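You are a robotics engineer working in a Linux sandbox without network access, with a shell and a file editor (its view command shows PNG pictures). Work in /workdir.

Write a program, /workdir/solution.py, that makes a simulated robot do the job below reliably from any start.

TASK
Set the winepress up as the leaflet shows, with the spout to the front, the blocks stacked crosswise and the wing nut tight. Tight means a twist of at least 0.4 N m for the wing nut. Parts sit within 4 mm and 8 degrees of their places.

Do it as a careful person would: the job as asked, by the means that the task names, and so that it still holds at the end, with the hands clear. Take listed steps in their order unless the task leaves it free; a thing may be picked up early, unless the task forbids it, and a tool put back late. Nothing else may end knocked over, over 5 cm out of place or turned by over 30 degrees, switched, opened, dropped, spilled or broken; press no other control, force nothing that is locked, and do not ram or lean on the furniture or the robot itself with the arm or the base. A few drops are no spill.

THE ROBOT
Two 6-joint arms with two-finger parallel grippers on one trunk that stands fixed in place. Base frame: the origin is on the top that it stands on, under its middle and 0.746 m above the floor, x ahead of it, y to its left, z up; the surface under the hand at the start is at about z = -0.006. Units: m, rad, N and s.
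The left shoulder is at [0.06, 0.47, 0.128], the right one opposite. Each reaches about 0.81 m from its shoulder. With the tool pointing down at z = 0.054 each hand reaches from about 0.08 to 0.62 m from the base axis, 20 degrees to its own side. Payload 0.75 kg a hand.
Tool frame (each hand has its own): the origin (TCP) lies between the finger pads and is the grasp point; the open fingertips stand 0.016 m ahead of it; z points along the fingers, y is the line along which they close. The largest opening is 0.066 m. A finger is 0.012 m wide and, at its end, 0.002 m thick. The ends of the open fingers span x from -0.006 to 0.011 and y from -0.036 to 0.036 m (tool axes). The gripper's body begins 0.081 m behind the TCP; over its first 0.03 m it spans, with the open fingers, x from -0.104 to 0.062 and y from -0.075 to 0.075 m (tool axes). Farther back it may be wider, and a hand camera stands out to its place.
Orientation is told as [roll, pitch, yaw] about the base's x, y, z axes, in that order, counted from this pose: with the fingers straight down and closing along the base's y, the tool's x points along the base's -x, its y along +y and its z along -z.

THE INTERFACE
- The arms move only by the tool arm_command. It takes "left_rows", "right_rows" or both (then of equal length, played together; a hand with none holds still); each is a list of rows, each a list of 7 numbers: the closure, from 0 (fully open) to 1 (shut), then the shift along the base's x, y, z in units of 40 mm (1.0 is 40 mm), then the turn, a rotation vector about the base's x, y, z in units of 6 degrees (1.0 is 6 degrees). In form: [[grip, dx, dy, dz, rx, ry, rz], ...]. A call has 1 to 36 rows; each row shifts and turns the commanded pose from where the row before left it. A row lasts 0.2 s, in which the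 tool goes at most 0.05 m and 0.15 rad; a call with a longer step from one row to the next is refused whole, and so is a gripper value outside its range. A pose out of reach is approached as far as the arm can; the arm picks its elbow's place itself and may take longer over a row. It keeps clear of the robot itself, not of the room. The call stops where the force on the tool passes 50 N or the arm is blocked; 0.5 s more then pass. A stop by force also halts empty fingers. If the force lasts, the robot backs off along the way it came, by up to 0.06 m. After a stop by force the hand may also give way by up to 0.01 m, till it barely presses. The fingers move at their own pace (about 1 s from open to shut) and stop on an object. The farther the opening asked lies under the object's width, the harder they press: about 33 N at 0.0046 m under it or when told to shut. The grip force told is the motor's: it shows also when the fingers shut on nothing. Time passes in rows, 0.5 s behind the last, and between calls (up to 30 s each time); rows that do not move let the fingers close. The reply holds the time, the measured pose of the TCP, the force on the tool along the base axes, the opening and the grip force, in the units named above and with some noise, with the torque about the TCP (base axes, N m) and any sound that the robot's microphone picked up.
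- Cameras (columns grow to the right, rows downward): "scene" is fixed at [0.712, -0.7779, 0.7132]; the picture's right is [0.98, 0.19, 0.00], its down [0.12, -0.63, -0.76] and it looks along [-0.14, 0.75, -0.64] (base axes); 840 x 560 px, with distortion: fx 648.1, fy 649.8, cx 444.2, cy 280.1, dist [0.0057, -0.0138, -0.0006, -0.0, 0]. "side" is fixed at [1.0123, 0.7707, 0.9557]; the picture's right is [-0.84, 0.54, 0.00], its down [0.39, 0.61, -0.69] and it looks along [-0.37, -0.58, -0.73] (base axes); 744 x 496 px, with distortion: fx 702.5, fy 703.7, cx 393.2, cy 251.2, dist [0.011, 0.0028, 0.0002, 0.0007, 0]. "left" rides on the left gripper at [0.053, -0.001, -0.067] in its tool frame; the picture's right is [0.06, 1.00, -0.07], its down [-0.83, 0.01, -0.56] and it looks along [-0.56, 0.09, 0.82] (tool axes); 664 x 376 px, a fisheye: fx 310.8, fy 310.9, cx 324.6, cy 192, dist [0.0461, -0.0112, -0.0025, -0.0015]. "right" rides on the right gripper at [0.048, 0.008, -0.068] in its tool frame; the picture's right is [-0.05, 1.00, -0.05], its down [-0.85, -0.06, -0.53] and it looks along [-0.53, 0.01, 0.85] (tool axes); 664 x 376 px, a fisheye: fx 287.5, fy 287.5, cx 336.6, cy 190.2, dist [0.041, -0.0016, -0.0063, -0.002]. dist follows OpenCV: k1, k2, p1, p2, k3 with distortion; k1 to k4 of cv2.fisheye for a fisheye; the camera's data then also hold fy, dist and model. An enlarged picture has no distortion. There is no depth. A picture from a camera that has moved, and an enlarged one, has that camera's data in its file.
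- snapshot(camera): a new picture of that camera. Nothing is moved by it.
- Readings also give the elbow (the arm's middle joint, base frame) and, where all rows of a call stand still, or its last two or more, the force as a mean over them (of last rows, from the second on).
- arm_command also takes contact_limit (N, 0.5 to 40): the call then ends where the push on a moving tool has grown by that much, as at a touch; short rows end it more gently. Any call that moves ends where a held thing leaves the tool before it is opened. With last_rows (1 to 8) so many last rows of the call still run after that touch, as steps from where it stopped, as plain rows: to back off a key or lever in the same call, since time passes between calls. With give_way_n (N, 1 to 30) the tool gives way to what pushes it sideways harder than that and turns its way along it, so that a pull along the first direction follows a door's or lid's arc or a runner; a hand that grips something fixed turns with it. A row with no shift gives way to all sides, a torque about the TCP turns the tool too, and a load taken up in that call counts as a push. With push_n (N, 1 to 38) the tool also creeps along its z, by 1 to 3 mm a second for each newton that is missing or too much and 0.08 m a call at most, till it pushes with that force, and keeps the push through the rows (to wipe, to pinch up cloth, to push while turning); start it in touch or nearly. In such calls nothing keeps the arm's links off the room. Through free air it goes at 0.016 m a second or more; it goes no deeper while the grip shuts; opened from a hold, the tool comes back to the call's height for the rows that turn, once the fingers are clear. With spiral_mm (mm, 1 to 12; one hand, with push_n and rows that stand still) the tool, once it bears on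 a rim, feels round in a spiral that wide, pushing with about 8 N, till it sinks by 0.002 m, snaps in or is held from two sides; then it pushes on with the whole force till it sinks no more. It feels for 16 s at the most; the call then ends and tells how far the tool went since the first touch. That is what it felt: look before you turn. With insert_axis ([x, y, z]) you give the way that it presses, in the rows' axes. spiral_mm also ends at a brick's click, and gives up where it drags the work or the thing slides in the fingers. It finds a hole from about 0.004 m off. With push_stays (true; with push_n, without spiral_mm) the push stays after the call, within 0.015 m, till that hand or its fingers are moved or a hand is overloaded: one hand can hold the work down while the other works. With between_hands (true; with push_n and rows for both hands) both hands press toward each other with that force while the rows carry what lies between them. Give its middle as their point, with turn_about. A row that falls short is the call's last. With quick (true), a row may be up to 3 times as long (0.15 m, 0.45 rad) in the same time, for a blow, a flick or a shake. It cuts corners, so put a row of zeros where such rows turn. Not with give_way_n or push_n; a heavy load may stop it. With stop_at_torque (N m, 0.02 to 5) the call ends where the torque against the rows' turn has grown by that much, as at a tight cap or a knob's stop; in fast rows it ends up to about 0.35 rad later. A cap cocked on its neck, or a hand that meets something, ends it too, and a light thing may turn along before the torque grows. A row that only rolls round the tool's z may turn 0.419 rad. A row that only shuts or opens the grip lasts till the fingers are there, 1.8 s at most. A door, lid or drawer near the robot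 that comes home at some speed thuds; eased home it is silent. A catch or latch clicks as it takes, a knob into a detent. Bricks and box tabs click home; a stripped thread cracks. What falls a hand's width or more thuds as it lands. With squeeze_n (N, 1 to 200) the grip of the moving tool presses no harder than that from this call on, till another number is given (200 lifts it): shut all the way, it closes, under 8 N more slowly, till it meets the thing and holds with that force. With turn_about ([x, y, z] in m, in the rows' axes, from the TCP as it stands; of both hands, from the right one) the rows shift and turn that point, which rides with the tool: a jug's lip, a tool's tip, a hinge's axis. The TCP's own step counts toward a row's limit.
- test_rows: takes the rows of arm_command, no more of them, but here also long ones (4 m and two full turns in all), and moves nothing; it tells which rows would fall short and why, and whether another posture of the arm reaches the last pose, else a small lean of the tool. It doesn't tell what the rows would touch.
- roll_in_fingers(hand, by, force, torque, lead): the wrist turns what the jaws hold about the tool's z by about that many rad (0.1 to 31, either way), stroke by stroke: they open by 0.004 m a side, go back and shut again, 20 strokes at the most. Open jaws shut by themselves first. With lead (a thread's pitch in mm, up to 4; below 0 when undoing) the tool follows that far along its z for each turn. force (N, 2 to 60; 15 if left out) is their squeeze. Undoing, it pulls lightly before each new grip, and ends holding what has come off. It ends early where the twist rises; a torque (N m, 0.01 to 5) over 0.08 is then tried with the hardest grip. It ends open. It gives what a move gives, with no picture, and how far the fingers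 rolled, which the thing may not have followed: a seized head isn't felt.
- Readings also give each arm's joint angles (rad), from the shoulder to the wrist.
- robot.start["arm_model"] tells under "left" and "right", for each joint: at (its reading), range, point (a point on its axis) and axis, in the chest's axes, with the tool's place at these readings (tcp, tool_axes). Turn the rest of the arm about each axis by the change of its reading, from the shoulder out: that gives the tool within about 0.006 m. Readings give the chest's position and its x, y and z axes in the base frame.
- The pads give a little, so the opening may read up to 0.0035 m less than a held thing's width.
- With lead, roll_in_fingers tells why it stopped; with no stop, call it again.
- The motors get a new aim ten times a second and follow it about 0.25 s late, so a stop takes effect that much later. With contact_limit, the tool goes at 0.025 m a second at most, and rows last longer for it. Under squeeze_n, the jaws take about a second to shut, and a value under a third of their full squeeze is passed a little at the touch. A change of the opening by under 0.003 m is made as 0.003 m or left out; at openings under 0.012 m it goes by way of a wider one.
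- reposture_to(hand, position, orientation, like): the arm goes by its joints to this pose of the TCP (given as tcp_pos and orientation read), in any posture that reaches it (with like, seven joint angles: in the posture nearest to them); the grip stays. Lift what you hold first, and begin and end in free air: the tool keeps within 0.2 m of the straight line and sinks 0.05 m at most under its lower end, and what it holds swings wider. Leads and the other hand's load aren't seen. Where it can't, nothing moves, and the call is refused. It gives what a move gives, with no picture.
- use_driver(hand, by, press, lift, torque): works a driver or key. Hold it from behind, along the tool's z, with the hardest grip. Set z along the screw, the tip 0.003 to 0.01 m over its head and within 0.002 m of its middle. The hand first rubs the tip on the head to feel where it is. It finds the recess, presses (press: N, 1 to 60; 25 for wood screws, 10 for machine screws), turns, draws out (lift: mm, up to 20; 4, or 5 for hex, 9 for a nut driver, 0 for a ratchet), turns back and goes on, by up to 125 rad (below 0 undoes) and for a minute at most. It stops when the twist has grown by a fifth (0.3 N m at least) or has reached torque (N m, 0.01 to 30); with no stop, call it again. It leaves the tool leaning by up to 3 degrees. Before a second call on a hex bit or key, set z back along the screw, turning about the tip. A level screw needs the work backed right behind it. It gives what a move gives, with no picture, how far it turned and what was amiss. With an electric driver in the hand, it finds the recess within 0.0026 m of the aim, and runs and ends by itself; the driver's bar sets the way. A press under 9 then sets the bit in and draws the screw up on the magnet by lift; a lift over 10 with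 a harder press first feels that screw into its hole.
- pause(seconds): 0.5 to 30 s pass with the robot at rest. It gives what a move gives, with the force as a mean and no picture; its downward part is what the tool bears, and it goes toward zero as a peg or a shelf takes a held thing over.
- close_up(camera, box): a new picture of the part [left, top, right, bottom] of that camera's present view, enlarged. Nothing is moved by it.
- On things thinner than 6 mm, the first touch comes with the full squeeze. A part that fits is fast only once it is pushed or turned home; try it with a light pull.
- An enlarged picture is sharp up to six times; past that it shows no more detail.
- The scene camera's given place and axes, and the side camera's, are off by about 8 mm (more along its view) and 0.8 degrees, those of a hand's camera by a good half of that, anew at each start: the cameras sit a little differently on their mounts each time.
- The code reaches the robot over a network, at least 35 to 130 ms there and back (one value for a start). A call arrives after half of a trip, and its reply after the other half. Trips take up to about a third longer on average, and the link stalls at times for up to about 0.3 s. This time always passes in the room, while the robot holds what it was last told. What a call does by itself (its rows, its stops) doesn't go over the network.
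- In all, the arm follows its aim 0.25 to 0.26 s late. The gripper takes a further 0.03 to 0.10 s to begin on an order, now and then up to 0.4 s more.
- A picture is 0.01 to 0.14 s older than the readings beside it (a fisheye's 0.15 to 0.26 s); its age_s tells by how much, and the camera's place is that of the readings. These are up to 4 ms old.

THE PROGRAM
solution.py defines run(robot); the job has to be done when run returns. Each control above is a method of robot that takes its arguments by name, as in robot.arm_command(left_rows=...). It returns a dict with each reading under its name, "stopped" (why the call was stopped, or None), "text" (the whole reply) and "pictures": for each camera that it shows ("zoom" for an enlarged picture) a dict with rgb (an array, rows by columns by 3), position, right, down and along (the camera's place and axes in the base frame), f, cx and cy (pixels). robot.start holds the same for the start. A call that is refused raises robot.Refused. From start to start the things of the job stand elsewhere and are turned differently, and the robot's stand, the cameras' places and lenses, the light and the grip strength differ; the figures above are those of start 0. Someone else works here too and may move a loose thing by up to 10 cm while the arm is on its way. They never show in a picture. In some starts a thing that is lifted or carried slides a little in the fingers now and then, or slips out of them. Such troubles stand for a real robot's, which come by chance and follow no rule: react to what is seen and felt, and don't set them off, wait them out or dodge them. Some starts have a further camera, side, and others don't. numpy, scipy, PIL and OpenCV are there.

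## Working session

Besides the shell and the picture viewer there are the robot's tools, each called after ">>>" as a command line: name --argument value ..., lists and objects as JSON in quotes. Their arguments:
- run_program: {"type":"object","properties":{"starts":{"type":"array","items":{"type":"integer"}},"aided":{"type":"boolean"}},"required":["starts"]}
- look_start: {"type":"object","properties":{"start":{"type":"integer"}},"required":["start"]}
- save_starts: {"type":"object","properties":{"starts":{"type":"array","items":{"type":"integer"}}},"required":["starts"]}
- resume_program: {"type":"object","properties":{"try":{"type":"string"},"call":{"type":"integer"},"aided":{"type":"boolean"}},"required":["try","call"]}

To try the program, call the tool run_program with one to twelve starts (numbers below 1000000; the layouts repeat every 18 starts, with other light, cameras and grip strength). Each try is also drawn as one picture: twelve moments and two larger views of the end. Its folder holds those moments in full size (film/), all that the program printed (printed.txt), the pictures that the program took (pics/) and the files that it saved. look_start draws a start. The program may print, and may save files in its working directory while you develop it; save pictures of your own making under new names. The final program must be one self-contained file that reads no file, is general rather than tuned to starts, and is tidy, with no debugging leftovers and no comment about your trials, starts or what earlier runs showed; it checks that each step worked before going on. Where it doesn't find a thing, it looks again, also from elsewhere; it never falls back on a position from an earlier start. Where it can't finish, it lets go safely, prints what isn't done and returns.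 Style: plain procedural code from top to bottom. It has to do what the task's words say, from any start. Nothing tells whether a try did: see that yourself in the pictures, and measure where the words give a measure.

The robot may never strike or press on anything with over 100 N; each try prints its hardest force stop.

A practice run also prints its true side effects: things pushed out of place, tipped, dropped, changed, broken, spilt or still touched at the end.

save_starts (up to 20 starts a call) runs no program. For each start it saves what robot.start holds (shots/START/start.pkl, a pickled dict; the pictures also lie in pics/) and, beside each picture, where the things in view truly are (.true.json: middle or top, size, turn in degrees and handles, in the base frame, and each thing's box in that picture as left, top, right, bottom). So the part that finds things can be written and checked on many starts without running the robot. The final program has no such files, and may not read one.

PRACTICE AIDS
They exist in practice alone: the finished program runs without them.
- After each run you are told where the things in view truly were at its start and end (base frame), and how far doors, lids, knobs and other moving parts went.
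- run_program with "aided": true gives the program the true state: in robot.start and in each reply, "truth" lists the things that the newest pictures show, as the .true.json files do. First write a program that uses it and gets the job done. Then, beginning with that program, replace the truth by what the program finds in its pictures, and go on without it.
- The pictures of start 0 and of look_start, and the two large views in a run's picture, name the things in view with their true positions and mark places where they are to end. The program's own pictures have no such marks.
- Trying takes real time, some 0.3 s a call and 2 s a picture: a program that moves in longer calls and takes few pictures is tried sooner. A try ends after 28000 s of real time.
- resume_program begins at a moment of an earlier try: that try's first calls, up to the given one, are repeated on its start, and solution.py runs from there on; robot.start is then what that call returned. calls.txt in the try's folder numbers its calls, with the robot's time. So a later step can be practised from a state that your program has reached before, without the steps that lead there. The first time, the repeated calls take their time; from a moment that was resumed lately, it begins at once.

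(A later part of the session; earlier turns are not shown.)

```bash
cd /workdir && cat > tmp/e.py <<'E'
exec(open('dev/ed.py').read())
sub("* tcp - 14.2) / 0.5, 0) ** 2","* tcp - 15) / 0.4, 0) ** 2")
sub('in ("moon", "block", "nut") and not holder','in ("moon", "block") and not holder')
sub('''    best = min(plans, key=lambda found: found[0])
    if best[1] is None:
        raise Trouble(f"no grip on the {kind(names[0])} leads to its place")
    return best
''','''    return min(plans, key=lambda found: found[0])
''')
sub('''    _, hand, grip, pose, goal, name = best_plan(begun or names, sum(vacant(step), []))
''','''    cost, hand, grip, pose, goal, name = best_plan(begun or names, sum(vacant(step), []))
    if cost > 4 and name == "nut" and not begun and points_nut():
        return
    if hand is None:
        raise Trouble(f"no grip on the {kind(name)} leads to its place")
''')
sub('''def nut_gap():''','''def ready_to_crank(hands, angles):
    """Picks a hand and a turn of its tool for these azimuths, and sets its shut fingertips down at the first."""
    choices = [(hand, pointing(bearing(hand, place("nut")[:3, 3]), tilt * DEG)) for hand in hands for tilt in (25, 33, 41, 48, 55, 60)]
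    costs = [strain(joints_for(hand, cranking(turned, angles)), 0.5).max() + 2 * turned[2, 2] for hand, turned in choices]
    if np.isinf(min(costs)):
        raise Trouble("the nut is out of reach")
    hand, turn_of_tool = choices[np.argmin(costs)]
    stand_by(other(hand), cranking(turn_of_tool, angles))
    open_to(hand, FULL_OPENING)
    travel(hand, backed_off(cranking(turn_of_tool, angles)[0]))
    find_again("nut", hand)
    open_to(hand, 0)
    glide(hand, cranking(turn_of_tool, angles, 0.025)[0])
    settle(hand, cranking(turn_of_tool, angles)[0], 0.002)
    return hand, turn_of_tool


def points_nut():
    """Pushes the lying nut round until a wing points at the nearer shoulder. Tells whether there was a need."""
    hand = min(HANDS, key=lambda hand: norm(place("nut")[:3, 3] - SHOULDER[hand]))
    toward = bearing(hand, place("nut")[:3, 3]) + np.pi
    off = wrapped(heading(place("nut")) - toward, np.pi)
    if abs(off) < 25 * DEG:
        return False
    angles = toward + np.sign(off) * np.arange(abs(off) + 42 * DEG, 17 * DEG, -8 * DEG)
    hand, turn_of_tool = ready_to_crank([hand], angles)
    drive(hand, joints_for(hand, cranking(turn_of_tool, [*angles, *angles[:-4:-1]])))
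    glide(hand, backed_off(tool(hand)))
    state["belief"]["nut"] = place("nut") @ about(Z, -off)
    loosen(["nut"], [0.005, 0.005, 0, 0, 0, 0.2])
    find_again("nut", hand)
    return True


def nut_gap():''')
sub('''    centre, circle = place("nut")[:3, 3], np.arange(0, 6.3, 0.5)
    choices = [(hand, pointing(bearing(hand, centre), tilt * DEG)) for hand in HANDS for tilt in (25, 33, 41, 48, 55)]
    hand, turn_of_tool = min(choices, key=lambda c: strain(joints_for(c[0], cranking(c[1], circle))).max() + 2 * c[1][2, 2])
    stand_by(other(hand), cranking(turn_of_tool, circle))
    open_to(hand, 0)
    angle = heading(place("nut")) + 80 * DEG
    travel(hand, cranking(turn_of_tool, [angle], 0.03)[0])
    settle(hand, cranking(turn_of_tool, [angle])[0], 0.002)
''','''    angle = heading(place("nut")) + 80 * DEG
    hand, turn_of_tool = ready_to_crank(HANDS, angle + np.arange(0, 6.3, 0.5))
''')
sub('''    loosen([name], 0.001 * SLID)
    if not (sees(name, hand) or sees(name, hand, "scene")):
        raise Trouble(f"the {kind(name)} is not where it was")
''','''    find_again(name, hand)
''')
sub('''def stand_by(''','''def find_again(name, hand):
    """Makes sure from nearby that a thing still is where it was."""
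    loosen([name], 0.001 * SLID)
    if not (sees(name, hand) or sees(name, hand, "scene")):
        raise Trouble(f"the {kind(name)} is not where it was")


def stand_by(''')
E
python3 tmp/e.py; python3 build.py dev/tools.py dev/cheat.py dev/hooks.py; python3 -c "import ast;ast.parse(open('/workdir/solution.py').read())"
```

```text
(no output)
```

>>> run_program --starts '[12,15,6]' --aided true

```text
start 12: the program ran to its end; ended at 557 s after 363 calls; force stops 0; side effects: none; picture: runs/017_start12/film.png
truly, at the start (base frame, m): winepress stand middle [0.554, -0.023, 0.11], turned -107.0 degrees; juice pan middle [0.403, -0.363, 0.02], turned 12.0 degrees; pulp basket middle [0.451, 0.172, 0.043], turned -88.0 degrees; half moon board middle [0.631, -0.229, 0.021], turned 155.0 degrees; half moon board middle [0.58, -0.422, 0.017], turned -29.0 degrees; press block middle [0.615, 0.153, 0.017], turned 11.0 degrees; press block middle [0.565, 0.229, 0.017], turned 5.0 degrees; press block middle [0.576, 0.267, 0.017], turned 4.0 degrees; press block middle [0.571, 0.322, 0.017], turned 147.0 degrees; pressure plate middle [0.445, 0.368, 0.018], turned 158.0 degrees; wing nut middle [0.641, -0.127, 0.023], turned 120.0 degrees; winepress leaflet middle [0.2, -0.045, 0.128], turned 89.0 degrees; winepress work board middle [0.526, -0.003, 0.001], turned 94.0 degrees
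truly, at the end (base frame, m): winepress stand middle [0.493, -0.034, 0.11], turned -113.0 degrees; juice pan middle [0.465, -0.02, 0.053], turned -114.0 degrees; pulp basket middle [0.476, -0.024, 0.079], turned 65.0 degrees; half moon board middle [0.467, -0.046, 0.112], turned -115.0 degrees; half moon board middle [0.487, -0.002, 0.112], turned 66.0 degrees; press block middle [0.456, -0.018, 0.136], turned -113.0 degrees; press block middle [0.497, -0.034, 0.136], turned -114.0 degrees; press block middle [0.479, 0.24, 0.017], turned 4.0 degrees; press block middle [0.57, 0.322, 0.017], turned 147.0 degrees; pressure plate middle [0.444, 0.368, 0.018], turned 158.0 degrees; wing nut middle [0.64, -0.127, 0.023], turned 120.0 degrees; winepress work board middle [0.525, -0.003, 0.001], turned 94.0 degrees; winepress leaflet middle [0.2, -0.045, 0.128], turned 89.0 degrees
FAILED Trouble('the block is not where it was')

start 15: the program ran to its end; ended at 673 s after 444 calls; force stops 0; side effects: none; picture: runs/017_start15/film.png
truly, at the start (base frame, m): winepress stand middle [0.477, 0.055, 0.114], turned 94.0 degrees; juice pan middle [0.498, -0.132, 0.023], turned 87.0 degrees; pulp basket middle [0.402, 0.252, 0.046], turned -171.0 degrees; half moon board middle [0.461, -0.336, 0.024], turned 77.0 degrees; half moon board middle [0.614, -0.3, 0.024], turned 90.0 degrees; press block middle [0.546, 0.208, 0.019], turned 8.0 degrees; press block middle [0.53, 0.264, 0.019], turned -151.0 degrees; press block middle [0.532, 0.326, 0.019], turned 16.0 degrees; press block middle [0.544, 0.389, 0.019], turned -170.0 degrees; pressure plate middle [0.307, 0.436, 0.018], turned 65.0 degrees; wing nut middle [0.654, -0.037, 0.026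], turned -81.0 degrees; winepress leaflet middle [0.193, 0.063, 0.131], turned 93.0 degrees; winepress work board middle [0.515, 0.05, 0.004], turned 98.0 degrees
truly, at the end (base frame, m): winepress stand middle [0.452, 0.057, 0.114], turned 94.0 degrees; juice pan middle [0.484, 0.059, 0.056], turned 94.0 degrees; pulp basket middle [0.47, 0.058, 0.083], turned 93.0 degrees; half moon board middle [0.472, 0.034, 0.117], turned -87.0 degrees; half moon board middle [0.469, 0.082, 0.117], turned 94.0 degrees; press block middle [0.472, 0.037, 0.16], turned 4.0 degrees; press block middle [0.491, 0.059, 0.141], turned 94.0 degrees; press block middle [0.449, 0.057, 0.141], turned -86.0 degrees; press block middle [0.469, 0.079, 0.16], turned -177.0 degrees; pressure plate middle [0.471, 0.059, 0.181], turned -64.0 degrees; wing nut middle [0.654, -0.037, 0.026], turned -81.0 degrees; winepress work board middle [0.515, 0.05, 0.004], turned 98.0 degrees; winepress leaflet middle [0.193, 0.063, 0.131], turned 93.0 degrees
FAILED TypeError("'NoneType' object is not subscriptable")

start 6: the program ran to its end; ended at 784 s after 570 calls; force stops 0; side effects: cider nut is still touched; picture: runs/017_start6/film.png
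truly, at the start (base frame, m): winepress stand middle [0.452, 0.033, 0.114], turned 104.0 degrees; juice pan middle [0.437, -0.166, 0.022], turned 8.0 degrees; pulp basket middle [0.435, 0.273, 0.045], turned -140.0 degrees; half moon board middle [0.438, -0.371, 0.018], turned -17.0 degrees; half moon board middle [0.593, -0.322, 0.023], turned 42.0 degrees; press block middle [0.592, 0.207, 0.018], turned 12.0 degrees; press block middle [0.548, 0.25, 0.018], turned 8.0 degrees; press block middle [0.573, 0.326, 0.018], turned 30.0 degrees; press block middle [0.573, 0.382, 0.018], turned 7.0 degrees; pressure plate middle [0.466, 0.421, 0.019], turned 150.0 degrees; wing nut middle [0.587, -0.068, 0.025], turned -174.0 degrees; winepress leaflet middle [0.193, 0.149, 0.129], turned 92.0 degrees; winepress work board middle [0.492, 0.053, 0.002], turned 90.0 degrees
truly, at the end (base frame, m): winepress stand middle [0.437, 0.034, 0.115], turned 104.0 degrees; juice pan middle [0.468, 0.04, 0.056], turned 101.0 degrees; pulp basket middle [0.456, 0.037, 0.083], turned 100.0 degrees; half moon board middle [0.459, 0.012, 0.117], turned -80.0 degrees; half moon board middle [0.452, 0.061, 0.118], turned 100.0 degrees; press block middle [0.459, 0.013, 0.162], turned -170.0 degrees; press block middle [0.433, 0.032, 0.142], turned -80.0 degrees; press block middle [0.477, 0.04, 0.142], turned -81.0 degrees; press block middle [0.455, 0.054, 0.162], turned 10.0 degrees; pressure plate middle [0.456, 0.037, 0.183], turned -5.0 degrees; wing nut middle [0.455, 0.038, 0.212], turned 7.0 degrees; winepress work board middle [0.492, 0.053, 0.002], turned 90.0 degrees; winepress leaflet middle [0.193, 0.149, 0.129], turned 92.0 degrees
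FAILED Trouble('the nut does not show on the spindle')
```

```bash
cd /workdir; for r in 12 15 6; do echo == $r; ./lg 017_start$r 0 900 'SITS|False|SOUND|STEP|mass|hold_out|put_down|STOP|END' | cut -c1-150 | grep -v '^c[0-9]* STEP [a-z]*$'; done; ./lg 017_start12 355 400 | head -12; ./lg 017_start15 440 500 | tail -12
```

```text
== 12
c44 mass 0.147
c77 SITS True pan [0.7 0.2 0.1 0.0 0.0 0.0 ] | pan true [-1.4 0.7 32.1] y0 t0 err [0.9 -0.1 0.5] y0 t0
c87 mass 0.430
c88 hold_out
c92 put_down
c112 mass 0.383
c148 SITS True basket [-0.7 -1.4 0.1 0.0 -0.0 -0.4] | basket true [1.1 0.3 35.7] y179 t0 err [0.5 -0.3 0.8] y1 t0
c162 mass 0.039
c163 hold_out
c204 SITS True m 1 [-0.0 0.3 0.1 0.1 -0.2 0.1] | m 1 true [-0.8 0.7 90.2] y0 t0 err [0.6 -0.9 0.8] y0 t0
c216 mass 0.037
c217 hold_out
c257 SITS True m 1 [0.0 1.5 -0.0 0.1 -0.1 -0.4] | m 1 true [-2.2 -0.2 90.2] y-2 t0 err [0.9 0.2 0.7] y2 t0
c257 SITS True m 2 [0.2 2.6 0.2 -0.4 0.1 -0.9] | m 2 true [-3.7 -0.6 90.2] y178 t0 err [1.1 -0.8 0.7] y1 t0
c266 mass 0.020
c267 hold_out
c306 SITS True b 1 [-1.2 -0.2 0.1 0.0 -0.4 0.4] | b 1 true [-0.3 -22.1 118.9] y0 t0 err [1.0 -0.0 0.7] y0 t0
c316 mass 0.020
c317 hold_out
c356 SITS True b 1 [-0.9 -0.4 -0.0 -0.1 -0.6 0.5] | b 1 true [-0.3 -22.1 118.9] y0 t0 err [1.0 0.2 0.5] y0 t1
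c356 SITS True b 2 [0.7 0.2 -0.0 -0.3 -0.8 -0.6] | b 2 true [-1.6 21.9 118.9] y-1 t0 err [1.1 -0.5 0.6] y0 t1
c363 END wall 1036
== 15
c45 mass 0.196
c46 hold_out
c102 SITS True pan [0.9 -0.3 0.1 -0.1 0.0 0.2] | pan true [-0.2 -0.8 32.9] y-0 t0 err [-0.0 -0.1 0.5] y0 t0
c110 mass 0.528
c142 SITS True basket [-0.2 -0.6 0.2 -0.0 0.0 -0.4] | basket true [-0.3 0.6 37.0 ] y-1 t0 err [-0.3 -0.4 0.4] y1 t0
c154 mass 0.042
c155 hold_out
c197 SITS True m 1 [0.1 -0.8 -0.1 0.1 -0.1 0.2] | m 1 true [-0.5 0.3 92.9] y180 t0 err [-0.3 -0.3 -0.1] y0 t0
c207 mass 0.042
c208 put_down
c232 mass 0.042
c259 SITS True m 1 [0.2 -0.6 0.0 0.3 -0.2 0.1] | m 1 true [-0.5 0.3 92.9] y180 t0 err [-0.2 -0.4 -0.0 ] y0 t0
c259 SITS True m 2 [0.5 -0.0 0.1 -0.4 -0.1 0.7] | m 2 true [-0.1 -0.1 92.9] y-0 t0 err [0.2 -0.1 -0.1] y1 t0
c269 mass 0.020
c299 SITS True b 3 [-0.5 -0.6 0.1 -0.1 0.3 0.0 ] | b 3 true [0.2 21.6 121.8] y180 t0 err [-0.8 0.4 0.6] y0 t0
c307 mass 0.021
c328 SITS True b 3 [-0.2 -0.6 0.0 -0.0 -0.3 0.0 ] | b 3 true [0.2 21.6 121.8] y180 t0 err [-0.8 0.2 0.5] y0 t0
c328 SITS True b 2 [-0.7 -0.8 -0.0 0.0 -0.1 0.1] | b 2 true [-0.7 -20.4 121.8] y-0 t0 err [-0.0 -0.3 0.5] y0 t0
c337 mass 0.021
c356 SITS True b 4 [-0.0 -0.9 -0.0 -0.0 -0.0 0.0 ] | b 4 true [20.8 0.1 141.8] y89 t0 err [-0.1 -0.1 -0.1] y1 t0
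c366 mass 0.020
c367 put_down
c386 mass 0.021
c409 SITS True b 4 [0.2 -0.7 -0.0 0.2 -0.0 -0.1] | b 4 true [20.8 0.1 141.8] y89 t0 err [-0.0 -0.3 -0.0 ] y1 t0
c409 SITS True b 1 [0.6 0.1 0.0 0.0 0.0 0.1] | b 1 true [-21.3 0.1 141.8] y-90 t0 err [-0.1 -0.7 -0.0 ] y0 t0
c417 mass 0.280
c444 SITS True plate [0.4 0.8 -0.3 -0.0 0.0 0.0 ] | plate true [0.7 -0.5 160.3] y-158 t0 err [0.1 0.0 0.7] y-7 t0
c444 END wall 1274
== 6
c44 mass 0.169
c80 SITS True pan [0.9 -1.0 -0.1 0.0 -0.0 0.1] | pan true [-0.7 0.1 34.6] y-0 t0 err [-0.4 -0.7 -0.9] y0 t0
c92 mass 0.427
c125 SITS True basket [1.7 1.5 0.2 0.0 -0.0 0.1] | basket true [2.0 -2.1 38.3] y-0 t0 err [-0.9 0.2 -0.3] y0 t0
c135 mass 0.043
c158 SITS True m 1 [0.2 -0.3 -0.0 -0.3 -0.1 0.0 ] | m 1 true [0.1 0.3 94.6] y180 t0 err [-0.3 -0.4 0.1] y0 t0
c166 mass 0.042
c192 SITS True m 1 [0.2 -0.4 -0.1 -0.5 -0.0 -0.1] | m 1 true [0.1 0.3 94.6] y180 t0 err [-0.4 -0.4 0.2] y-0 t0
c192 SITS True m 2 [1.1 0.2 0.2 -0.4 -0.1 -0.4] | m 2 true [0.7 -0.7 94.6] y-0 t0 err [-0.7 -0.6 0.1] y-0 t0
c203 mass 0.020
c227 SITS True b 2 [-0.1 -0.5 -0.0 0.2 -0.8 -0.3] | b 2 true [-0.2 22.1 124.6] y179 t0 err [-0.2 0.2 -0.1] y1 t1
c236 mass 0.021
c265 SITS True b 2 [0.1 -0.4 0.0 0.2 -0.8 -0.4] | b 2 true [-0.2 22.1 124.6] y179 t0 err [-0.2 -0.0 -0.0 ] y1 t1
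c265 SITS True b 3 [0.2 -0.0 0.1 0.1 -0.5 -0.4] | b 3 true [0.3 -21.3 124.6] y179 t0 err [-0.4 -0.7 0.1] y1 t1
c276 mass 0.020
c295 SITS True b 4 [1.2 -0.3 0.0 -0.1 -0.1 -0.0 ] | b 4 true [21.8 -0.9 144.6] y-90 t0 err [-0.4 -0.2 -0.1] y-0 t0
c305 mass 0.020
c306 hold_out
c345 SITS True b 4 [1.1 -0.4 0.0 -0.6 -0.2 -0.1] | b 4 true [21.8 -0.9 144.6] y-90 t0 err [-0.5 -0.1 -0.1] y-0 t1
c345 SITS True b 1 [0.9 -2.3 0.0 -0.6 -0.2 -0.2] | b 1 true [-24.2 0.3 144.6] y90 t0 err [-0.0 -0.6 -0.1] y-0 t1
c355 mass 0.237
c381 SITS True plate [-0.8 0.2 -0.2 0.0 0.0 -0.3] | plate true [0.7 1.3 164.1] y-105 t0 err [-0.4 -0.6 0.1] y-0 t0
c404 mass 0.112
c405 put_down
c425 mass 0.123
c448 SITS True nut [0.1 1.3 -0.6 0.3 -0.1 2.5] | nut true [0.5 0.3 195.6] y135 t0 err [0.7 -0.6 0.6] y3 t0
c448 STEP screw_down
c570 END wall 2014
c355 look left stand:67 pan:63 basket:60 m1:47 m2:36 b1:78 b2:80 nut:49 | b 2 true [-1.6 21.9 118.9] y-1 t0 err [1.1 -0.5 0.6] y0 t1
c356 look scene stand:70 pan:83 basket:69 m1:48 m2:50 b1:69 b2:81 b3:88 | b 2 true [-1.6 21.9 118.9] y-1 t0 err [1.1 -0.5 0.6] y0 t1
c356 SITS True b 1 [-0.9 -0.4 -0.0 -0.1 -0.6 0.5] | b 1 true [-0.3 -22.1 118.9] y0 t0 err [1.0 0.2 0.5] y0 t1
c356 SITS True b 2 [0.7 0.2 -0.0 -0.3 -0.8 -0.6] | b 2 true [-1.6 21.9 118.9] y-1 t0 err [1.1 -0.5 0.6] y0 t1
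c356 STEP upper
c356 PLAN 1.0 left b 3 goal
c358 travel right [-0.9 0.7 17.8 -0.0 -1.5 0.0 ]
c359 look right stand:50 pan:43 basket:51 m1:35 m2:30 b1:65 b2:56 b3:65 b4:68 nut:60 | b 2 true [-1.6 21.9 118.9] y-1 t0 err [1.1 -0.5 0.6] y0 t1
c359 PICK b 3 left at [574.8 266.1 7.1] grip [-21.0 0.0 11.] tilt 52 wall 1026
c360 travel left [-5.1 2.9 -2.6 0.3 0.4 0.4]
c361 look left b3:3 b4:84 plate:70 | b 3 true [-357.8 -50.0 -0.1] y-100 t0 err [50.0 22.6 -0.1] y38 t0
c362 look left b3:1 b4:84 plate:67 | b 3 true [-357.8 -50.0 -0.1] y-100 t0 err [50.0 22.6 -0.1] y38 t0
 ~~~~~~~^^^^^^
 File "solution.py", line 1304, in advance
 cost, hand, grip, pose, goal, name = best_plan(begun or names, sum(vacant(step), []))
 ~~~~~~~~~^^^^^^^^^^^^^^^^^^^^^^^^^^^^^^^^^^^^^^^
 File "solution.py", line 1566, in g
 if after: after(r,*a,**k)
 ~~~~~^^^^^^^^^^
 File "solution.py", line 1586, in <lambda>
 wrap('best_plan',lambda r,*a:log('PLAN %.1f'%r[0],r[1],r[5],'goal' if r[4] is not None else r[3][:3,3]*1e3))
 ~~~~^^^^^^
TypeError: 'NoneType' object is not subscriptable
c444 END wall 1274
```

```bash
cd /workdir && ./lg 017_start6 0 900 'STEP (screw|tight)|nut turned|twist|shut' | tail -42 | cut -c1-190
```

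```text
c354 shut left 0.0274
c387 shut right 0.0
c403 shut right 0.0281
c424 shut right 0.0293
c448 STEP screw_down
c454 shut left 0.0
c460 nut turned 353 of 352 gap 6.97 yaw -113 standtilt 0.19 [(0.219, -113.0, 0)] [(0.114, 104.0, 0)]
c464 nut turned 366 of 359 gap 5.19 yaw -119 standtilt 0.19 [(0.217, -119.0, 0)] [(0.114, 104.0, 0)]
c468 nut turned 360 of 354 gap 3.47 yaw -119 standtilt 0.22 [(0.215, -119.0, 0)] [(0.114, 104.0, 0)]
c471 nut turned 214 of 216 gap 2.59 yaw 28 standtilt 0.25 [(0.214, 28.0, 0)] [(0.114, 104.0, 0)]
c474 nut turned 147 of 146 gap 1.95 yaw -120 standtilt 0.30 [(0.214, -119.0, 0)] [(0.114, 104.0, 0)]
c477 nut turned 85 of 84 gap 1.62 yaw 155 standtilt 0.30 [(0.213, 155.0, 0)] [(0.114, 104.0, 0)]
c480 nut turned 45 of 55 gap 1.41 yaw 110 standtilt 0.31 [(0.213, 110.0, 0)] [(0.114, 104.0, 0)]
c483 nut turned 42 of 46 gap 1.20 yaw 68 standtilt 0.32 [(0.213, 68.0, 0)] [(0.114, 104.0, 0)]
c486 nut turned 20 of 22 gap 1.13 yaw 47 standtilt 0.33 [(0.213, 47.0, 0)] [(0.114, 104.0, 0)]
c489 nut turned 15 of 16 gap 1.08 yaw 32 standtilt 0.32 [(0.213, 32.0, 0)] [(0.114, 104.0, 0)]
c492 nut turned 12 of 16 gap 0.91 yaw 20 standtilt 0.31 [(0.213, 19.0, 0)] [(0.114, 104.0, 0)]
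c495 nut turned 14 of 19 gap 0.84 yaw 5 standtilt 0.31 [(0.213, 5.0, 0)] [(0.114, 104.0, 0)]
c498 nut turned 13 of 20 gap 0.73 yaw -8 standtilt 0.32 [(0.213, -8.0, 0)] [(0.114, 104.0, 0)]
c501 nut turned 12 of 21 gap 0.68 yaw -20 standtilt 0.31 [(0.213, -20.0, 0)] [(0.114, 104.0, 0)]
c504 nut turned 15 of 24 gap 0.68 yaw -35 standtilt 0.31 [(0.213, -35.0, 0)] [(0.114, 104.0, 0)]
c507 nut turned 18 of 24 gap 0.56 yaw -53 standtilt 0.30 [(0.212, -53.0, 0)] [(0.114, 104.0, 0)]
c510 nut turned 16 of 21 gap 0.48 yaw -69 standtilt 0.28 [(0.212, -69.0, 0)] [(0.114, 104.0, 0)]
c513 nut turned 23 of 20 gap 0.45 yaw -93 standtilt 0.30 [(0.212, -92.0, 0)] [(0.114, 104.0, 0)]
c516 nut turned 16 of 12 gap 0.38 yaw -109 standtilt 0.31 [(0.212, -109.0, 0)] [(0.114, 104.0, 0)]
c519 nut turned 14 of 11 gap 0.33 yaw -123 standtilt 0.31 [(0.212, -123.0, 0)] [(0.114, 104.0, 0)]
c522 nut turned 15 of 12 gap 0.25 yaw -138 standtilt 0.29 [(0.212, -138.0, 0)] [(0.114, 104.0, 0)]
c525 nut turned 18 of 11 gap 0.15 yaw -156 standtilt 0.29 [(0.212, -156.0, 0)] [(0.114, 104.0, 0)]
c528 nut turned 17 of 8 gap 0.08 yaw -173 standtilt 0.30 [(0.212, -173.0, 0)] [(0.114, 104.0, 0)]
c531 nut turned 13 of 7 gap 0.03 yaw 175 standtilt 0.31 [(0.212, 174.0, 0)] [(0.114, 104.0, 0)]
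c534 nut turned 10 of 9 gap -0.01 yaw 165 standtilt 0.31 [(0.212, 165.0, 0)] [(0.114, 104.0, 0)]
c537 nut turned 10 of 15 gap -0.07 yaw 155 standtilt 0.31 [(0.212, 155.0, 0)] [(0.114, 104.0, 0)]
c540 nut turned 13 of 20 gap -0.13 yaw 142 standtilt 0.31 [(0.212, 142.0, 0)] [(0.114, 104.0, 0)]
c543 nut turned 19 of 21 gap -0.20 yaw 123 standtilt 0.33 [(0.212, 123.0, 0)] [(0.114, 104.0, 0)]
c546 nut turned 12 of 18 gap -0.26 yaw 110 standtilt 0.33 [(0.212, 110.0, 0)] [(0.114, 104.0, 0)]
c549 nut turned 15 of 20 gap -0.28 yaw 95 standtilt 0.34 [(0.211, 95.0, 0)] [(0.114, 104.0, 0)]
c552 nut turned 18 of 20 gap -0.37 yaw 78 standtilt 0.33 [(0.211, 78.0, 0)] [(0.114, 104.0, 0)]
c555 nut turned 16 of 17 gap -0.44 yaw 62 standtilt 0.33 [(0.211, 62.0, 0)] [(0.114, 104.0, 0)]
c558 nut turned 15 of 17 gap -0.49 yaw 47 standtilt 0.31 [(0.211, 46.0, 0)] [(0.114, 104.0, 0)]
c561 nut turned 13 of 17 gap -0.61 yaw 34 standtilt 0.31 [(0.211, 34.0, 0)] [(0.114, 104.0, 0)]
c564 nut turned 13 of 19 gap -0.70 yaw 21 standtilt 0.33 [(0.211, 21.0, 0)] [(0.114, 104.0, 0)]
c567 nut turned 9 of 21 gap -0.75 yaw 12 standtilt 0.34 [(0.211, 12.0, 0)] [(0.114, 104.0, 0)]
```

```bash
cd /workdir && ./lg 017_start6 562 900 | head -14; cat > tmp/d7.py <<'E'
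exec(open('dev/off.py').read())
run=sys.argv[1]; a,b=map(int,sys.argv[2:4]); last=None
for f in sorted(glob.glob(f'runs/{run}/p*.pkl')):
    c=int(f[-8:-4])
    if a<=c<=b:
        D=pickle.load(open(f,'rb')); s=' '.join(f"{TRUE[t['name']][0][:3]}{t['centre'][0]*1e3:.0f},{t['centre'][1]*1e3:.0f},{t['centre'][2]*1e3:.0f}/{t['yaw']:.0f}"+(f"t{t['tilt']}" if t['tilt'] else '') for t in D['truth'] if t['name'] in TRUE and TRUE[t['name']][0] in('stand','pan','basket','plate','nut'))
        if s!=last: print(c,D['view']['camera'],s)
        last=s
E
python3 tmp/d7.py 017_start6 555 570; python3 dev/show.py raw cols=4 w=380 017_start6 566 567 569 570
```

```text
c563 look right pan:77 basket:76 m1:46 m2:55 b1:62 b2:74 b3:57 b4:6 plate:31 nut:57 | nut true [-0.7 -0.4 186.6] y-83 t0 err [1.4 -0.1 0.1] y3 t0
c564 look scene pan:85 basket:66 m1:49 m2:57 b1:51 b2:66 b3:71 b4:11 plate:23 nut:55 | nut true [-0.7 -0.4 186.6] y-83 t0 err [1.4 -0.2 0.1] y3 t0
c564 nut turned 13 of 19 gap -0.70 yaw 21 standtilt 0.33 [(0.211, 21.0, 0)] [(0.114, 104.0, 0)]
c566 look right stand:23 pan:79 basket:77 m1:45 m2:57 b1:62 b2:74 b3:56 b4:6 plate:33 nut:62 | nut true [-0.7 -0.4 186.6] y-92 t0 err [1.4 -0.2 0.1] y4 t0
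c567 look scene pan:85 basket:66 m1:47 m2:60 b1:52 b2:68 b3:73 b4:9 plate:23 nut:63 | nut true [-0.7 -0.4 186.6] y-92 t0 err [1.5 -0.2 0.1] y3 t0
c567 nut turned 9 of 21 gap -0.75 yaw 12 standtilt 0.34 [(0.211, 12.0, 0)] [(0.114, 104.0, 0)]
c569 look right stand:16 pan:75 basket:71 m1:46 m2:57 b1:63 b2:75 b3:58 b4:6 plate:30 nut:26 | nut true [-0.5 0.5 186.6] y-97 t0 err [1.3 -1.2 -0.1] y-18 t0
c570 look scene pan:82 basket:65 m1:43 m2:51 b1:48 b2:63 b3:62 b4:9 plate:26 nut:26 | nut true [-0.5 0.5 186.6] y-97 t0 err [1.2 -1.2 -0.1] y-19 t0
c570 FAILED Traceback (most recent call last):
 File "solution.py", line 1596, in run
 try: _run(Spy(robot))
 ~~~~^^^^^^^^^^^^
 File "solution.py", line 1496, in run
 screw_down()
555 scene sta437,35,114/104 pan468,41,56/102 bas456,37,83/100 pla457,39,183/-5 nut456,39,211/62
557 right sta437,35,114/104 pan468,41,56/102 bas456,37,83/100 pla457,39,183/-5 nut456,39,211/46
558 scene sta437,35,114/104 pan468,40,56/102 bas456,37,83/100 pla457,39,183/-5 nut456,39,211/46
560 right sta437,35,114/104 pan468,40,56/102 bas456,37,83/100 pla457,39,183/-5 nut456,39,211/34
563 right sta437,35,114/104 pan468,40,56/102 bas456,37,83/100 pla457,39,183/-5 nut456,39,211/21
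566 right sta437,35,114/104 pan469,40,56/101 bas456,37,83/100 pla457,39,183/-5 nut456,39,211/12
569 right sta437,34,115/104 pan468,40,56/101 bas456,37,83/100 pla456,37,183/-5 nut455,38,212/7
```

View /workdir/tmp/a.png

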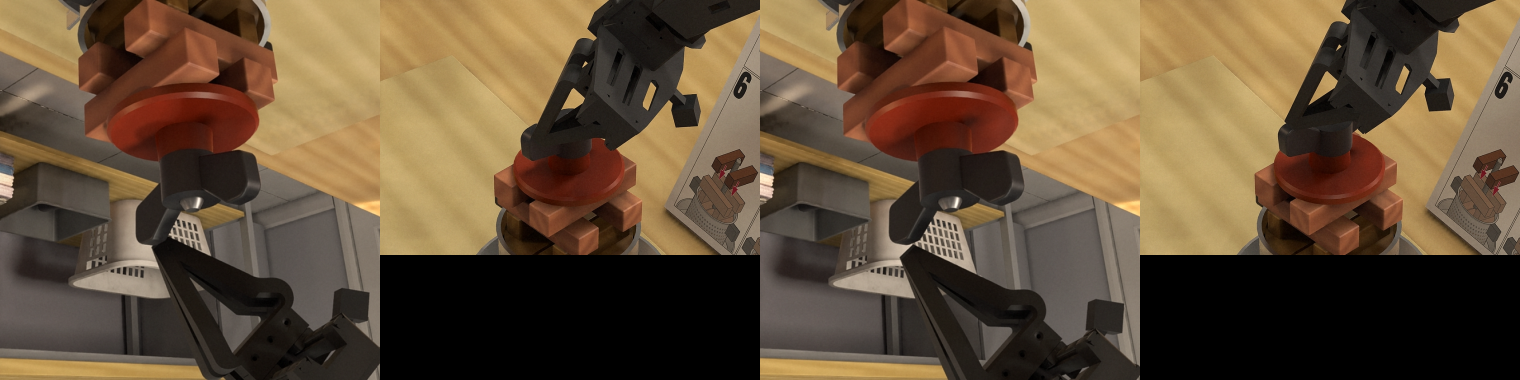

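```bash
cd /workdir && python3 tmp/d7.py 017_start6 340 556 | grep -v ' left ' | awk 'NR<32||NR%5==0' | cut -c1-120; ./lg 017_start6 446 470 | cut -c1-170
```

```text
343 right sta438,35,114/104 pan470,44,56/104 bas457,40,83/104 pla466,421,19/150 nut587,-68,25/-174
396 right sta438,35,114/104 pan469,41,56/102 bas456,38,83/100 pla455,39,183/-5 nut585,-69,25/-155
405 right sta438,35,114/104 pan469,41,56/102 bas456,38,83/100 pla455,39,183/-5 nut587,-66,49/-154
407 right sta438,35,114/104 pan469,41,56/102 bas456,38,83/100 pla455,39,183/-5 nut602,-167,46/180t1
415 right sta438,35,114/104 pan469,41,56/102 bas456,38,83/100 pla455,39,183/-5 nut601,-165,25/-180
426 right sta438,35,114/104 pan469,41,56/102 bas456,38,83/100 pla455,39,183/-5 nut602,-162,49/-179t1
428 right sta438,35,114/104 pan469,41,56/102 bas456,38,83/100 pla455,39,183/-5 nut459,45,261/-120t1
436 right sta438,35,114/104 pan469,41,56/102 bas456,38,83/100 pla455,39,183/-5 nut456,41,245/-121t1
440 right sta438,35,114/104 pan469,41,56/102 bas456,38,83/100 pla455,39,183/-5 nut456,39,225/-121
446 right sta438,35,114/104 pan469,41,56/102 bas456,38,83/100 pla455,39,183/-5 nut456,40,220/-121
459 right sta438,35,114/104 pan469,41,56/102 bas456,38,83/100 pla455,39,183/-5 nut456,40,219/-113
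463 right sta438,35,114/104 pan469,41,56/102 bas456,38,83/100 pla457,39,183/-5 nut456,40,217/-119
464 scene sta437,35,114/104 pan469,41,56/102 bas456,38,83/100 pla457,39,183/-5 nut456,40,217/-119
467 right sta437,35,114/104 pan469,41,56/102 bas456,38,83/100 pla457,39,183/-5 nut456,40,215/-119
470 right sta437,35,114/104 pan468,41,56/102 bas456,38,83/100 pla457,39,183/-5 nut456,40,214/28
473 right sta437,35,114/104 pan468,41,56/102 bas456,38,83/100 pla457,39,183/-5 nut456,40,214/-119
476 right sta437,35,114/104 pan468,41,56/102 bas456,38,83/100 pla457,39,183/-5 nut456,40,213/155
479 right sta437,35,114/104 pan468,41,56/102 bas456,38,83/100 pla457,39,183/-5 nut456,40,213/110
482 right sta437,35,114/104 pan468,41,56/102 bas456,38,83/100 pla457,39,183/-5 nut456,40,213/68
485 right sta437,35,114/104 pan468,41,56/102 bas456,38,83/100 pla457,39,183/-5 nut456,40,213/47
486 scene sta437,35,114/104 pan469,41,56/102 bas456,38,83/100 pla457,39,183/-5 nut456,40,213/47
488 right sta437,35,114/104 pan469,41,56/102 bas456,38,83/100 pla457,39,183/-5 nut456,40,213/32
491 right sta437,35,114/104 pan469,41,56/102 bas456,38,83/100 pla457,39,183/-5 nut456,40,213/19
494 right sta437,35,114/104 pan469,41,56/102 bas456,37,83/100 pla457,39,183/-5 nut456,40,213/5
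497 right sta437,35,114/104 pan469,41,56/102 bas456,37,83/100 pla457,39,183/-5 nut456,40,213/-8
500 right sta437,35,114/104 pan469,41,56/102 bas456,37,83/100 pla457,39,183/-5 nut456,40,213/-20
503 right sta437,35,114/104 pan469,41,56/102 bas456,37,83/100 pla457,39,183/-5 nut456,40,213/-35
506 right sta437,35,114/104 pan469,41,56/102 bas456,37,83/100 pla457,39,183/-5 nut456,40,212/-53
509 right sta437,35,114/104 pan469,41,56/102 bas456,37,83/100 pla457,39,183/-5 nut456,39,212/-69
512 right sta437,35,114/104 pan469,41,56/102 bas456,37,83/100 pla457,39,183/-5 nut456,39,212/-92
515 right sta437,35,114/104 pan468,41,56/102 bas456,37,83/100 pla457,39,183/-5 nut456,39,212/-109
527 right sta437,35,114/104 pan468,40,56/102 bas456,37,83/100 pla457,38,183/-5 nut455,39,212/-173
539 right sta437,35,114/104 pan468,41,56/102 bas456,37,83/100 pla457,39,183/-5 nut456,39,212/142
554 right sta437,35,114/104 pan468,41,56/102 bas456,37,83/100 pla457,39,183/-5 nut456,39,211/62
c446 look right b1:40 plate:66 nut:56 | nut true [0.5 0.3 195.6] y135 t0 err [0.4 -0.2 0.8] y1 t1
c447 look left pan:72 basket:58 m1:54 m2:43 b1:62 b2:67 b3:57 b4:49 plate:69 nut:61 | nut true [0.5 0.3 195.6] y135 t0 err [0.7 -0.4 0.6] y3 t0
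c448 look scene pan:64 basket:53 m1:32 m2:52 b1:43 b2:66 b3:57 b4:66 plate:70 nut:65 | nut true [0.5 0.3 195.6] y135 t0 err [0.7 -0.6 0.6] y3 t0
c448 SITS True nut [0.1 1.3 -0.6 0.3 -0.1 2.5] | nut true [0.5 0.3 195.6] y135 t0 err [0.7 -0.6 0.6] y3 t0
c448 STEP screw_down
c450 travel right [-0.7 1.2 2.5 -0.3 0.0 0.1]
c451 look right stand:32 pan:58 basket:51 m1:29 m2:16 b1:57 b2:57 b3:38 b4:49 plate:57 nut:49 | nut true [0.5 0.3 195.6] y135 t0 err [0.7 -0.6 0.6] y3 t0
c452 travel left [-0.4 -0.0 -10.2 0.7 1.2 -0.0 ]
c453 look left nut:71 | nut true [0.5 0.3 195.6] y135 t0 err [0.7 -0.4 0.6] y3 t0
c454 shut left 0.0
c455 glide left [-1.1 -0.3 -4.0 0.3 0.1 -0.3]
c456 glide left [-0.4 0.1 0.8 0.1 -0.0 -0.1]
c459 look right basket:73 m1:41 m2:56 b1:65 b2:74 b3:55 b4:61 plate:71 nut:63 | nut true [0.5 0.3 194.6] y143 t0 err [1.0 -0.6 -0.2] y3 t0
c460 look scene pan:72 basket:70 m1:43 m2:54 b1:55 b2:69 b3:71 b4:74 plate:68 nut:57 | nut true [0.5 0.3 194.6] y143 t0 err [0.9 -0.8 -0.3] y3 t0
c460 nut turned 353 of 352 gap 6.97 yaw -113 standtilt 0.19 [(0.219, -113.0, 0)] [(0.114, 104.0, 0)]
c463 look right pan:71 basket:82 m1:43 m2:54 b1:66 b2:75 b3:59 b4:64 plate:26 nut:59 | nut true [0.5 0.3 192.6] y137 t0 err [1.0 -0.8 -0.1] y3 t0
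c464 look scene pan:80 basket:66 m1:42 m2:57 b1:57 b2:69 b3:71 b4:75 plate:27 nut:57 | nut true [0.3 -0.7 192.6] y137 t0 err [1.2 0.1 -0.1] y3 t0
c464 nut turned 366 of 359 gap 5.19 yaw -119 standtilt 0.19 [(0.217, -119.0, 0)] [(0.114, 104.0, 0)]
c467 look right pan:70 basket:80 m1:43 m2:52 b1:67 b2:73 b3:58 b4:8 plate:29 nut:55 | nut true [0.3 -0.7 190.6] y137 t0 err [1.3 0.1 0.2] y3 t0
c468 look scene pan:82 basket:67 m1:40 m2:58 b1:55 b2:70 b3:73 b4:10 plate:28 nut:57 | nut true [0.3 -0.7 190.6] y137 t0 err [1.2 0.1 0.2] y3 t0
c468 nut turned 360 of 354 gap 3.47 yaw -119 standtilt 0.22 [(0.215, -119.0, 0)] [(0.114, 104.0, 0)]
c470 look right pan:74 basket:76 m1:43 m2:54 b1:64 b2:72 b3:60 b4:7 plate:28 nut:49 | nut true [0.3 -0.7 189.6] y-76 t0 err [1.2 0.0 0.2] y3 t0
```

```bash
cd /workdir && cat > dev/trace.py <<'E'
exec(open('dev/off.py').read())
# true poses of the parts on the press, in the stand's axes, whenever they change
run=sys.argv[1]; a,b=map(int,sys.argv[2:4]); last={}; S=None
for f in sorted(glob.glob(f'runs/{run}/p*.pkl')):
    c=int(f[-8:-4]); D=pickle.load(open(f,'rb'))
    if c>b: break
    if any(t['name']=='winepress stand' for t in D['truth']): T,s=true_poses(D['truth']); S=T['stand'][0]
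    elif S is None: continue
    else: T=true_poses(D['truth'],s)[0]
    o=[]
    for k,(p,t) in T.items():
        r=inverse(S)@p if k!='stand' else p; v=np.r_[r[:3,3]*1e3,heading(r)/DEG,t]
        if k!='stand' and norm(v[:2])>60 or k=='board': continue
        key=kind(k)[:3]+(f'{v[3]/90:.0f}'.replace('-2','2').replace('-0','0')+('+' if v[0]+v[1]>0 else '-')*(kind(k)=='block') if kind(k) in('moon','block') else '')
        if key not in last or norm((v-last[key])[:3])>1.4 or abs(wrapped(v[3]-last[key][3],360))>1.5 or abs(v[4]-last[key][4])>0:
            last[key]=v; o.append(f"{key}({v[0]:.1f},{v[1]:.1f},{v[2]:.0f} y{v[3]:.0f}"+(f" t{t})" if t else ')'))
    if o and c>=a: print(c,*o)
E
python3 dev/trace.py 017_start6 296 475; ./lg 017_start6 356 398 | grep -v look | cut -c1-120; python3 dev/show.py raw cols=4 w=380 017_start6 $(ls runs/017_start6/p03[67]*.pkl | tail -10 | sed 's/.*p0//; s/.pkl//') 463 467
```

```text
326 blo1-(-29.3,0.5,171 y91 t2)
333 blo1-(-21.1,0.5,154 y90)
337 blo1-(-21.3,-0.4,150 y90 t1)
343 blo1-(-24.2,0.3,145 y90)
359 pla(-1.9,-1.2,233 y-106 t2)
366 pla(0.7,1.3,219 y-105)
370 pla(-0.2,1.5,201 y-105)
373 pla(0.7,1.3,165 y-105)
396 pan(-1.2,0.3,35 y-2) bas(-1.4,0.8,38 y-4) moo2(-1.4,1.0,95 y176) moo0(-1.5,0.5,95 y-4) blo1-(-25.7,2.7,144 y86) blo2+(-1.0,23.3,125 y176) blo2-(-3.6,-20.3,125 y176) blo-1+(19.7,-1.4,144 y-94) pla(-0.2,1.5,164 y-109)
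428 nut(4.6,-3.8,237 y136 t1)
436 nut(1.5,0.0,221 y135 t1)
440 nut(-0.5,0.5,201 y135)
446 nut(0.5,0.3,196 y135)
459 nut(0.5,0.3,195 y143)
463 pla(-0.7,-0.4,164 y-109) nut(0.5,0.3,193 y137)
464 moo2(-2.6,0.3,95 y176)
467 blo-1+(16.0,-3.6,144 y-94) nut(0.3,-0.7,191 y137)
470 nut(0.3,-0.7,190 y-76)
473 nut(0.3,-0.7,190 y137)
c356 PLAN 0.5 left plate goal
c356 put_on
c358 travel left [2.7 -2.1 -5.7 1.1 2.0 -0.3]
c361 line_up
c362 glide left [1.8 0.7 -2.0 0.0 0.3 0.0 ]
c363 glide left [1.6 0.5 -3.4 0.4 0.3 0.3]
c364 glide left [0.1 0.3 -4.3 0.2 0.1 -0.1]
c365 glide left [-0.4 -0.1 -1.0 0.1 0.1 -0.1]
c369 glide left [-0.6 -0.9 0.6 -0.0 0.3 0.1]
c369 sinks True 36.3
c372 glide left [-1.0 0.8 -2.0 0.1 -0.2 -0.3]
c372 sinks True 3.0
c375 glide left [-0.4 0.4 1.0 0.1 -0.1 -0.2]
c375 let_go
c378 glide left [0.8 -1.7 0.2 -0.1 -0.3 -0.1]
c381 SITS True plate [-0.8 0.2 -0.2 0.0 0.0 -0.3] | plate true [0.7 1.3 164.1] y-105 t0 err [-0.4 -0.6 0.1] y-0 t0
c381 STEP nut
c381 PLAN 4.0 right nut [601.7 -166.5 7.6]
c383 travel left [0.3 -0.4 4.9 0.6 -1.0 -0.1]
c385 travel right [-1.5 -2.8 -8.6 -0.7 0.9 -0.4]
c387 shut right 0.0
c388 glide right [-0.3 -3.2 -4.6 -0.7 0.2 -0.1]
c389 glide right [5.0 2.4 20.1 2.2 -1.4 -1.1]
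c390 glide right [3.4 1.3 18.6 2.3 -0.3 -1.7]
c391 glide right [3.4 1.0 18.7 2.0 -0.5 -1.4]
c392 glide right [2.7 1.6 18.7 2.2 -0.2 -1.2]
c393 glide right [2.8 1.5 19.1 1.8 -0.7 -0.9]
c395 glide right [1.5 2.9 4.7 0.4 -0.3 0.4]
c396 PLAN 3.6 right nut [601.7 -166.5 7.6]
c396 PICK nut right at [584.6 -68.1 7.4] grip [-0.0 -0.0 13.] tilt 37 wall 1115
c398 travel right [-1.9 -0.3 -2.0 -0.3 0.1 0.4]
```

View /workdir/tmp/a.png

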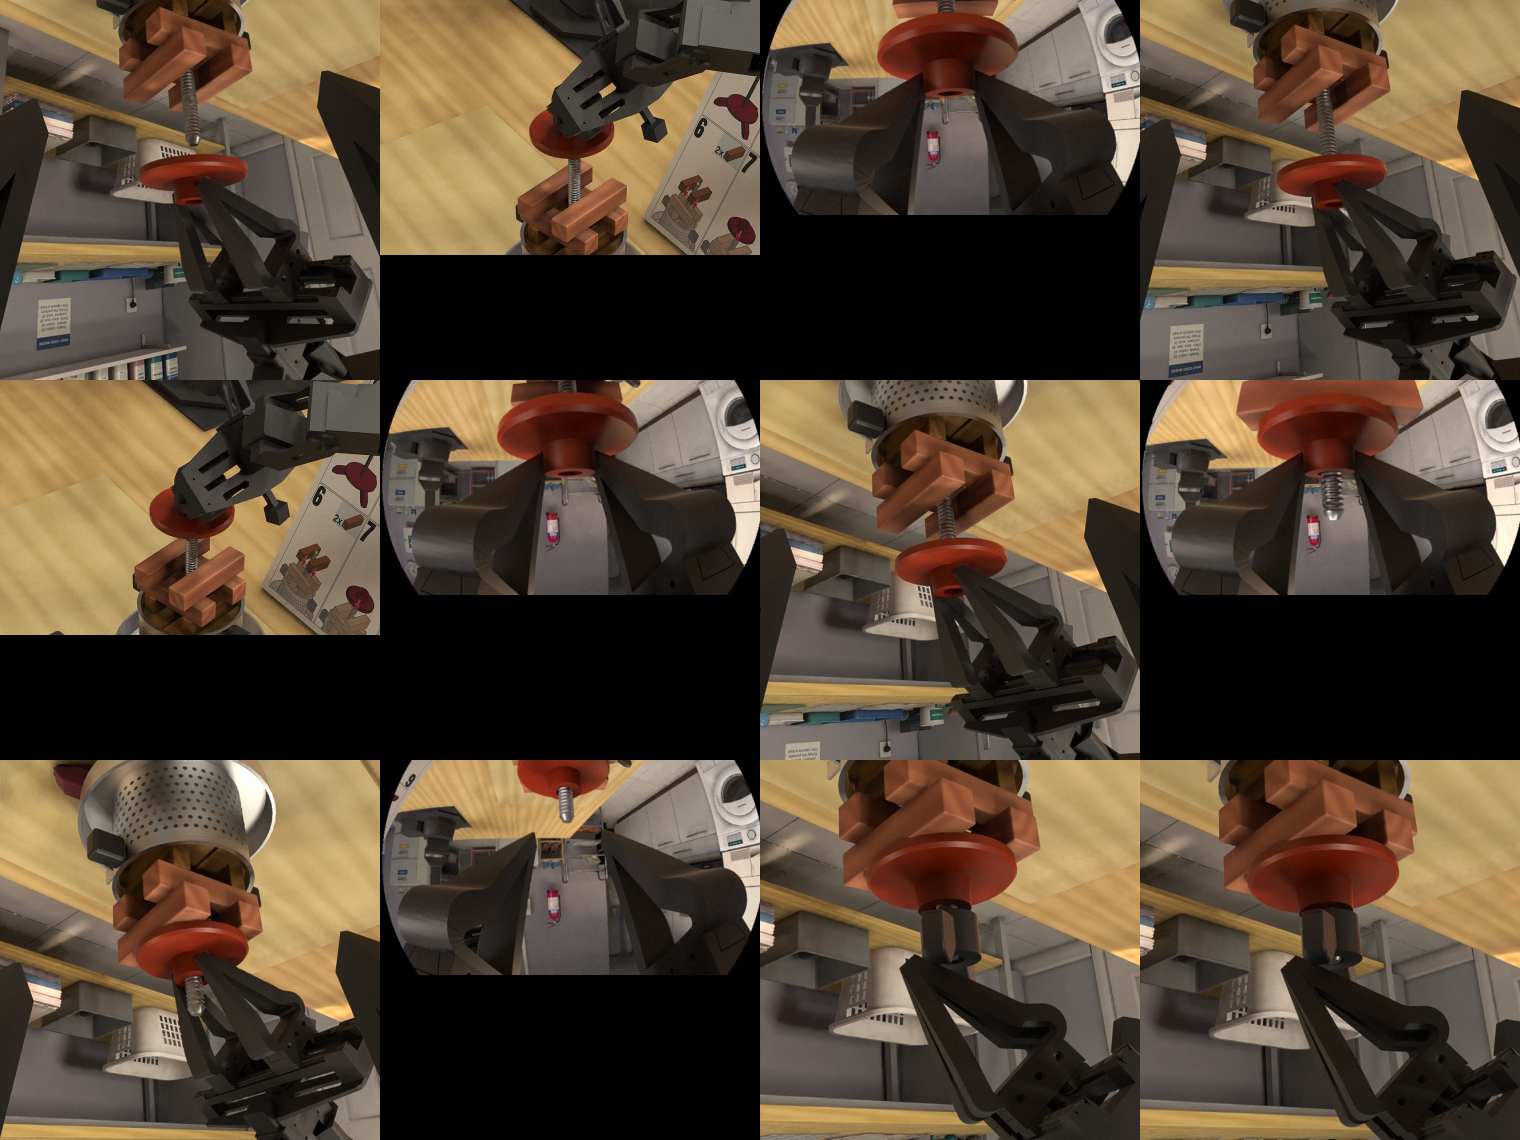

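```bash
cd /workdir && cat > tmp/d8.py <<'E'
exec(open('dev/off.py').read())
run='017_start6'; L=drives(run)
for c0,cs,wo in ((386,(389,),'nut'),(460,(462,466),'nut')):
    restore(run,c0)
    for d in L:
        if d['c'] in cs:
            h=d['h']; P=d['path']; print(d['c'],h,'tilt %.0f'%(np.arccos(-tool(h,P[0])[2,2])/DEG))
            for k in ('basket','pan','block 4','block 1','plate','nut'):
                tips,balls,radii=room(h,P,0,cKDTree(apply(place(k),skin(k))),.03)
                print('  ',k,'tips %.1f balls %.1f'%(tips.min()*1e3,balls.min()*1e3),np.unravel_index(balls.argmin(),balls.shape),len(radii))
    print(state['belief']['camera '+h])
E
python3 tmp/d8.py
```

```text
389 right tilt 33
   basket tips 21.0 balls -20.0 (np.int64(1), np.int64(35)) 61
   pan tips 21.0 balls 28.8 (np.int64(1), np.int64(48)) 61
   block 4 tips 21.0 balls 50.5 (np.int64(1), np.int64(44)) 61
   block 1 tips 21.0 balls 26.6 (np.int64(0), np.int64(35)) 61
   plate tips 21.0 balls 36.3 (np.int64(0), np.int64(35)) 61
   nut tips 2.5 balls 18.4 (np.int64(1), np.int64(53)) 61
[[-0.08 -0.81 -0.58  0.06]
 [ 1.   -0.09 -0.    0.  ]
 [-0.05 -0.58  0.81 -0.07]
 [ 0.    0.    0.    1.  ]]
462 left tilt 41
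   basket tips 215.9 balls 69.8 (np.int64(0), np.int64(0)) 61
   pan tips 215.9 balls 69.8 (np.int64(0), np.int64(0)) 61
   block 4 tips 215.9 balls 69.8 (np.int64(0), np.int64(0)) 61
   block 1 tips 215.9 balls 69.8 (np.int64(0), np.int64(0)) 61
   plate tips 215.9 balls 69.8 (np.int64(0), np.int64(0)) 61
   nut tips 0.2 balls 13.4 (np.int64(26), np.int64(44)) 61
466 left tilt 41
   basket tips 214.1 balls 69.8 (np.int64(0), np.int64(0)) 61
   pan tips 214.1 balls 69.8 (np.int64(0), np.int64(0)) 61
   block 4 tips 214.1 balls 69.8 (np.int64(0), np.int64(0)) 61
   block 1 tips 214.1 balls 69.8 (np.int64(0), np.int64(0)) 61
   plate tips 214.1 balls 69.8 (np.int64(0), np.int64(0)) 61
   nut tips 0.4 balls 11.6 (np.int64(26), np.int64(44)) 61
[[-0.01 -0.79 -0.61  0.05]
 [ 1.   -0.05  0.05 -0.  ]
 [-0.07 -0.61  0.79 -0.07]
 [ 0.    0.    0.    1.  ]]
```

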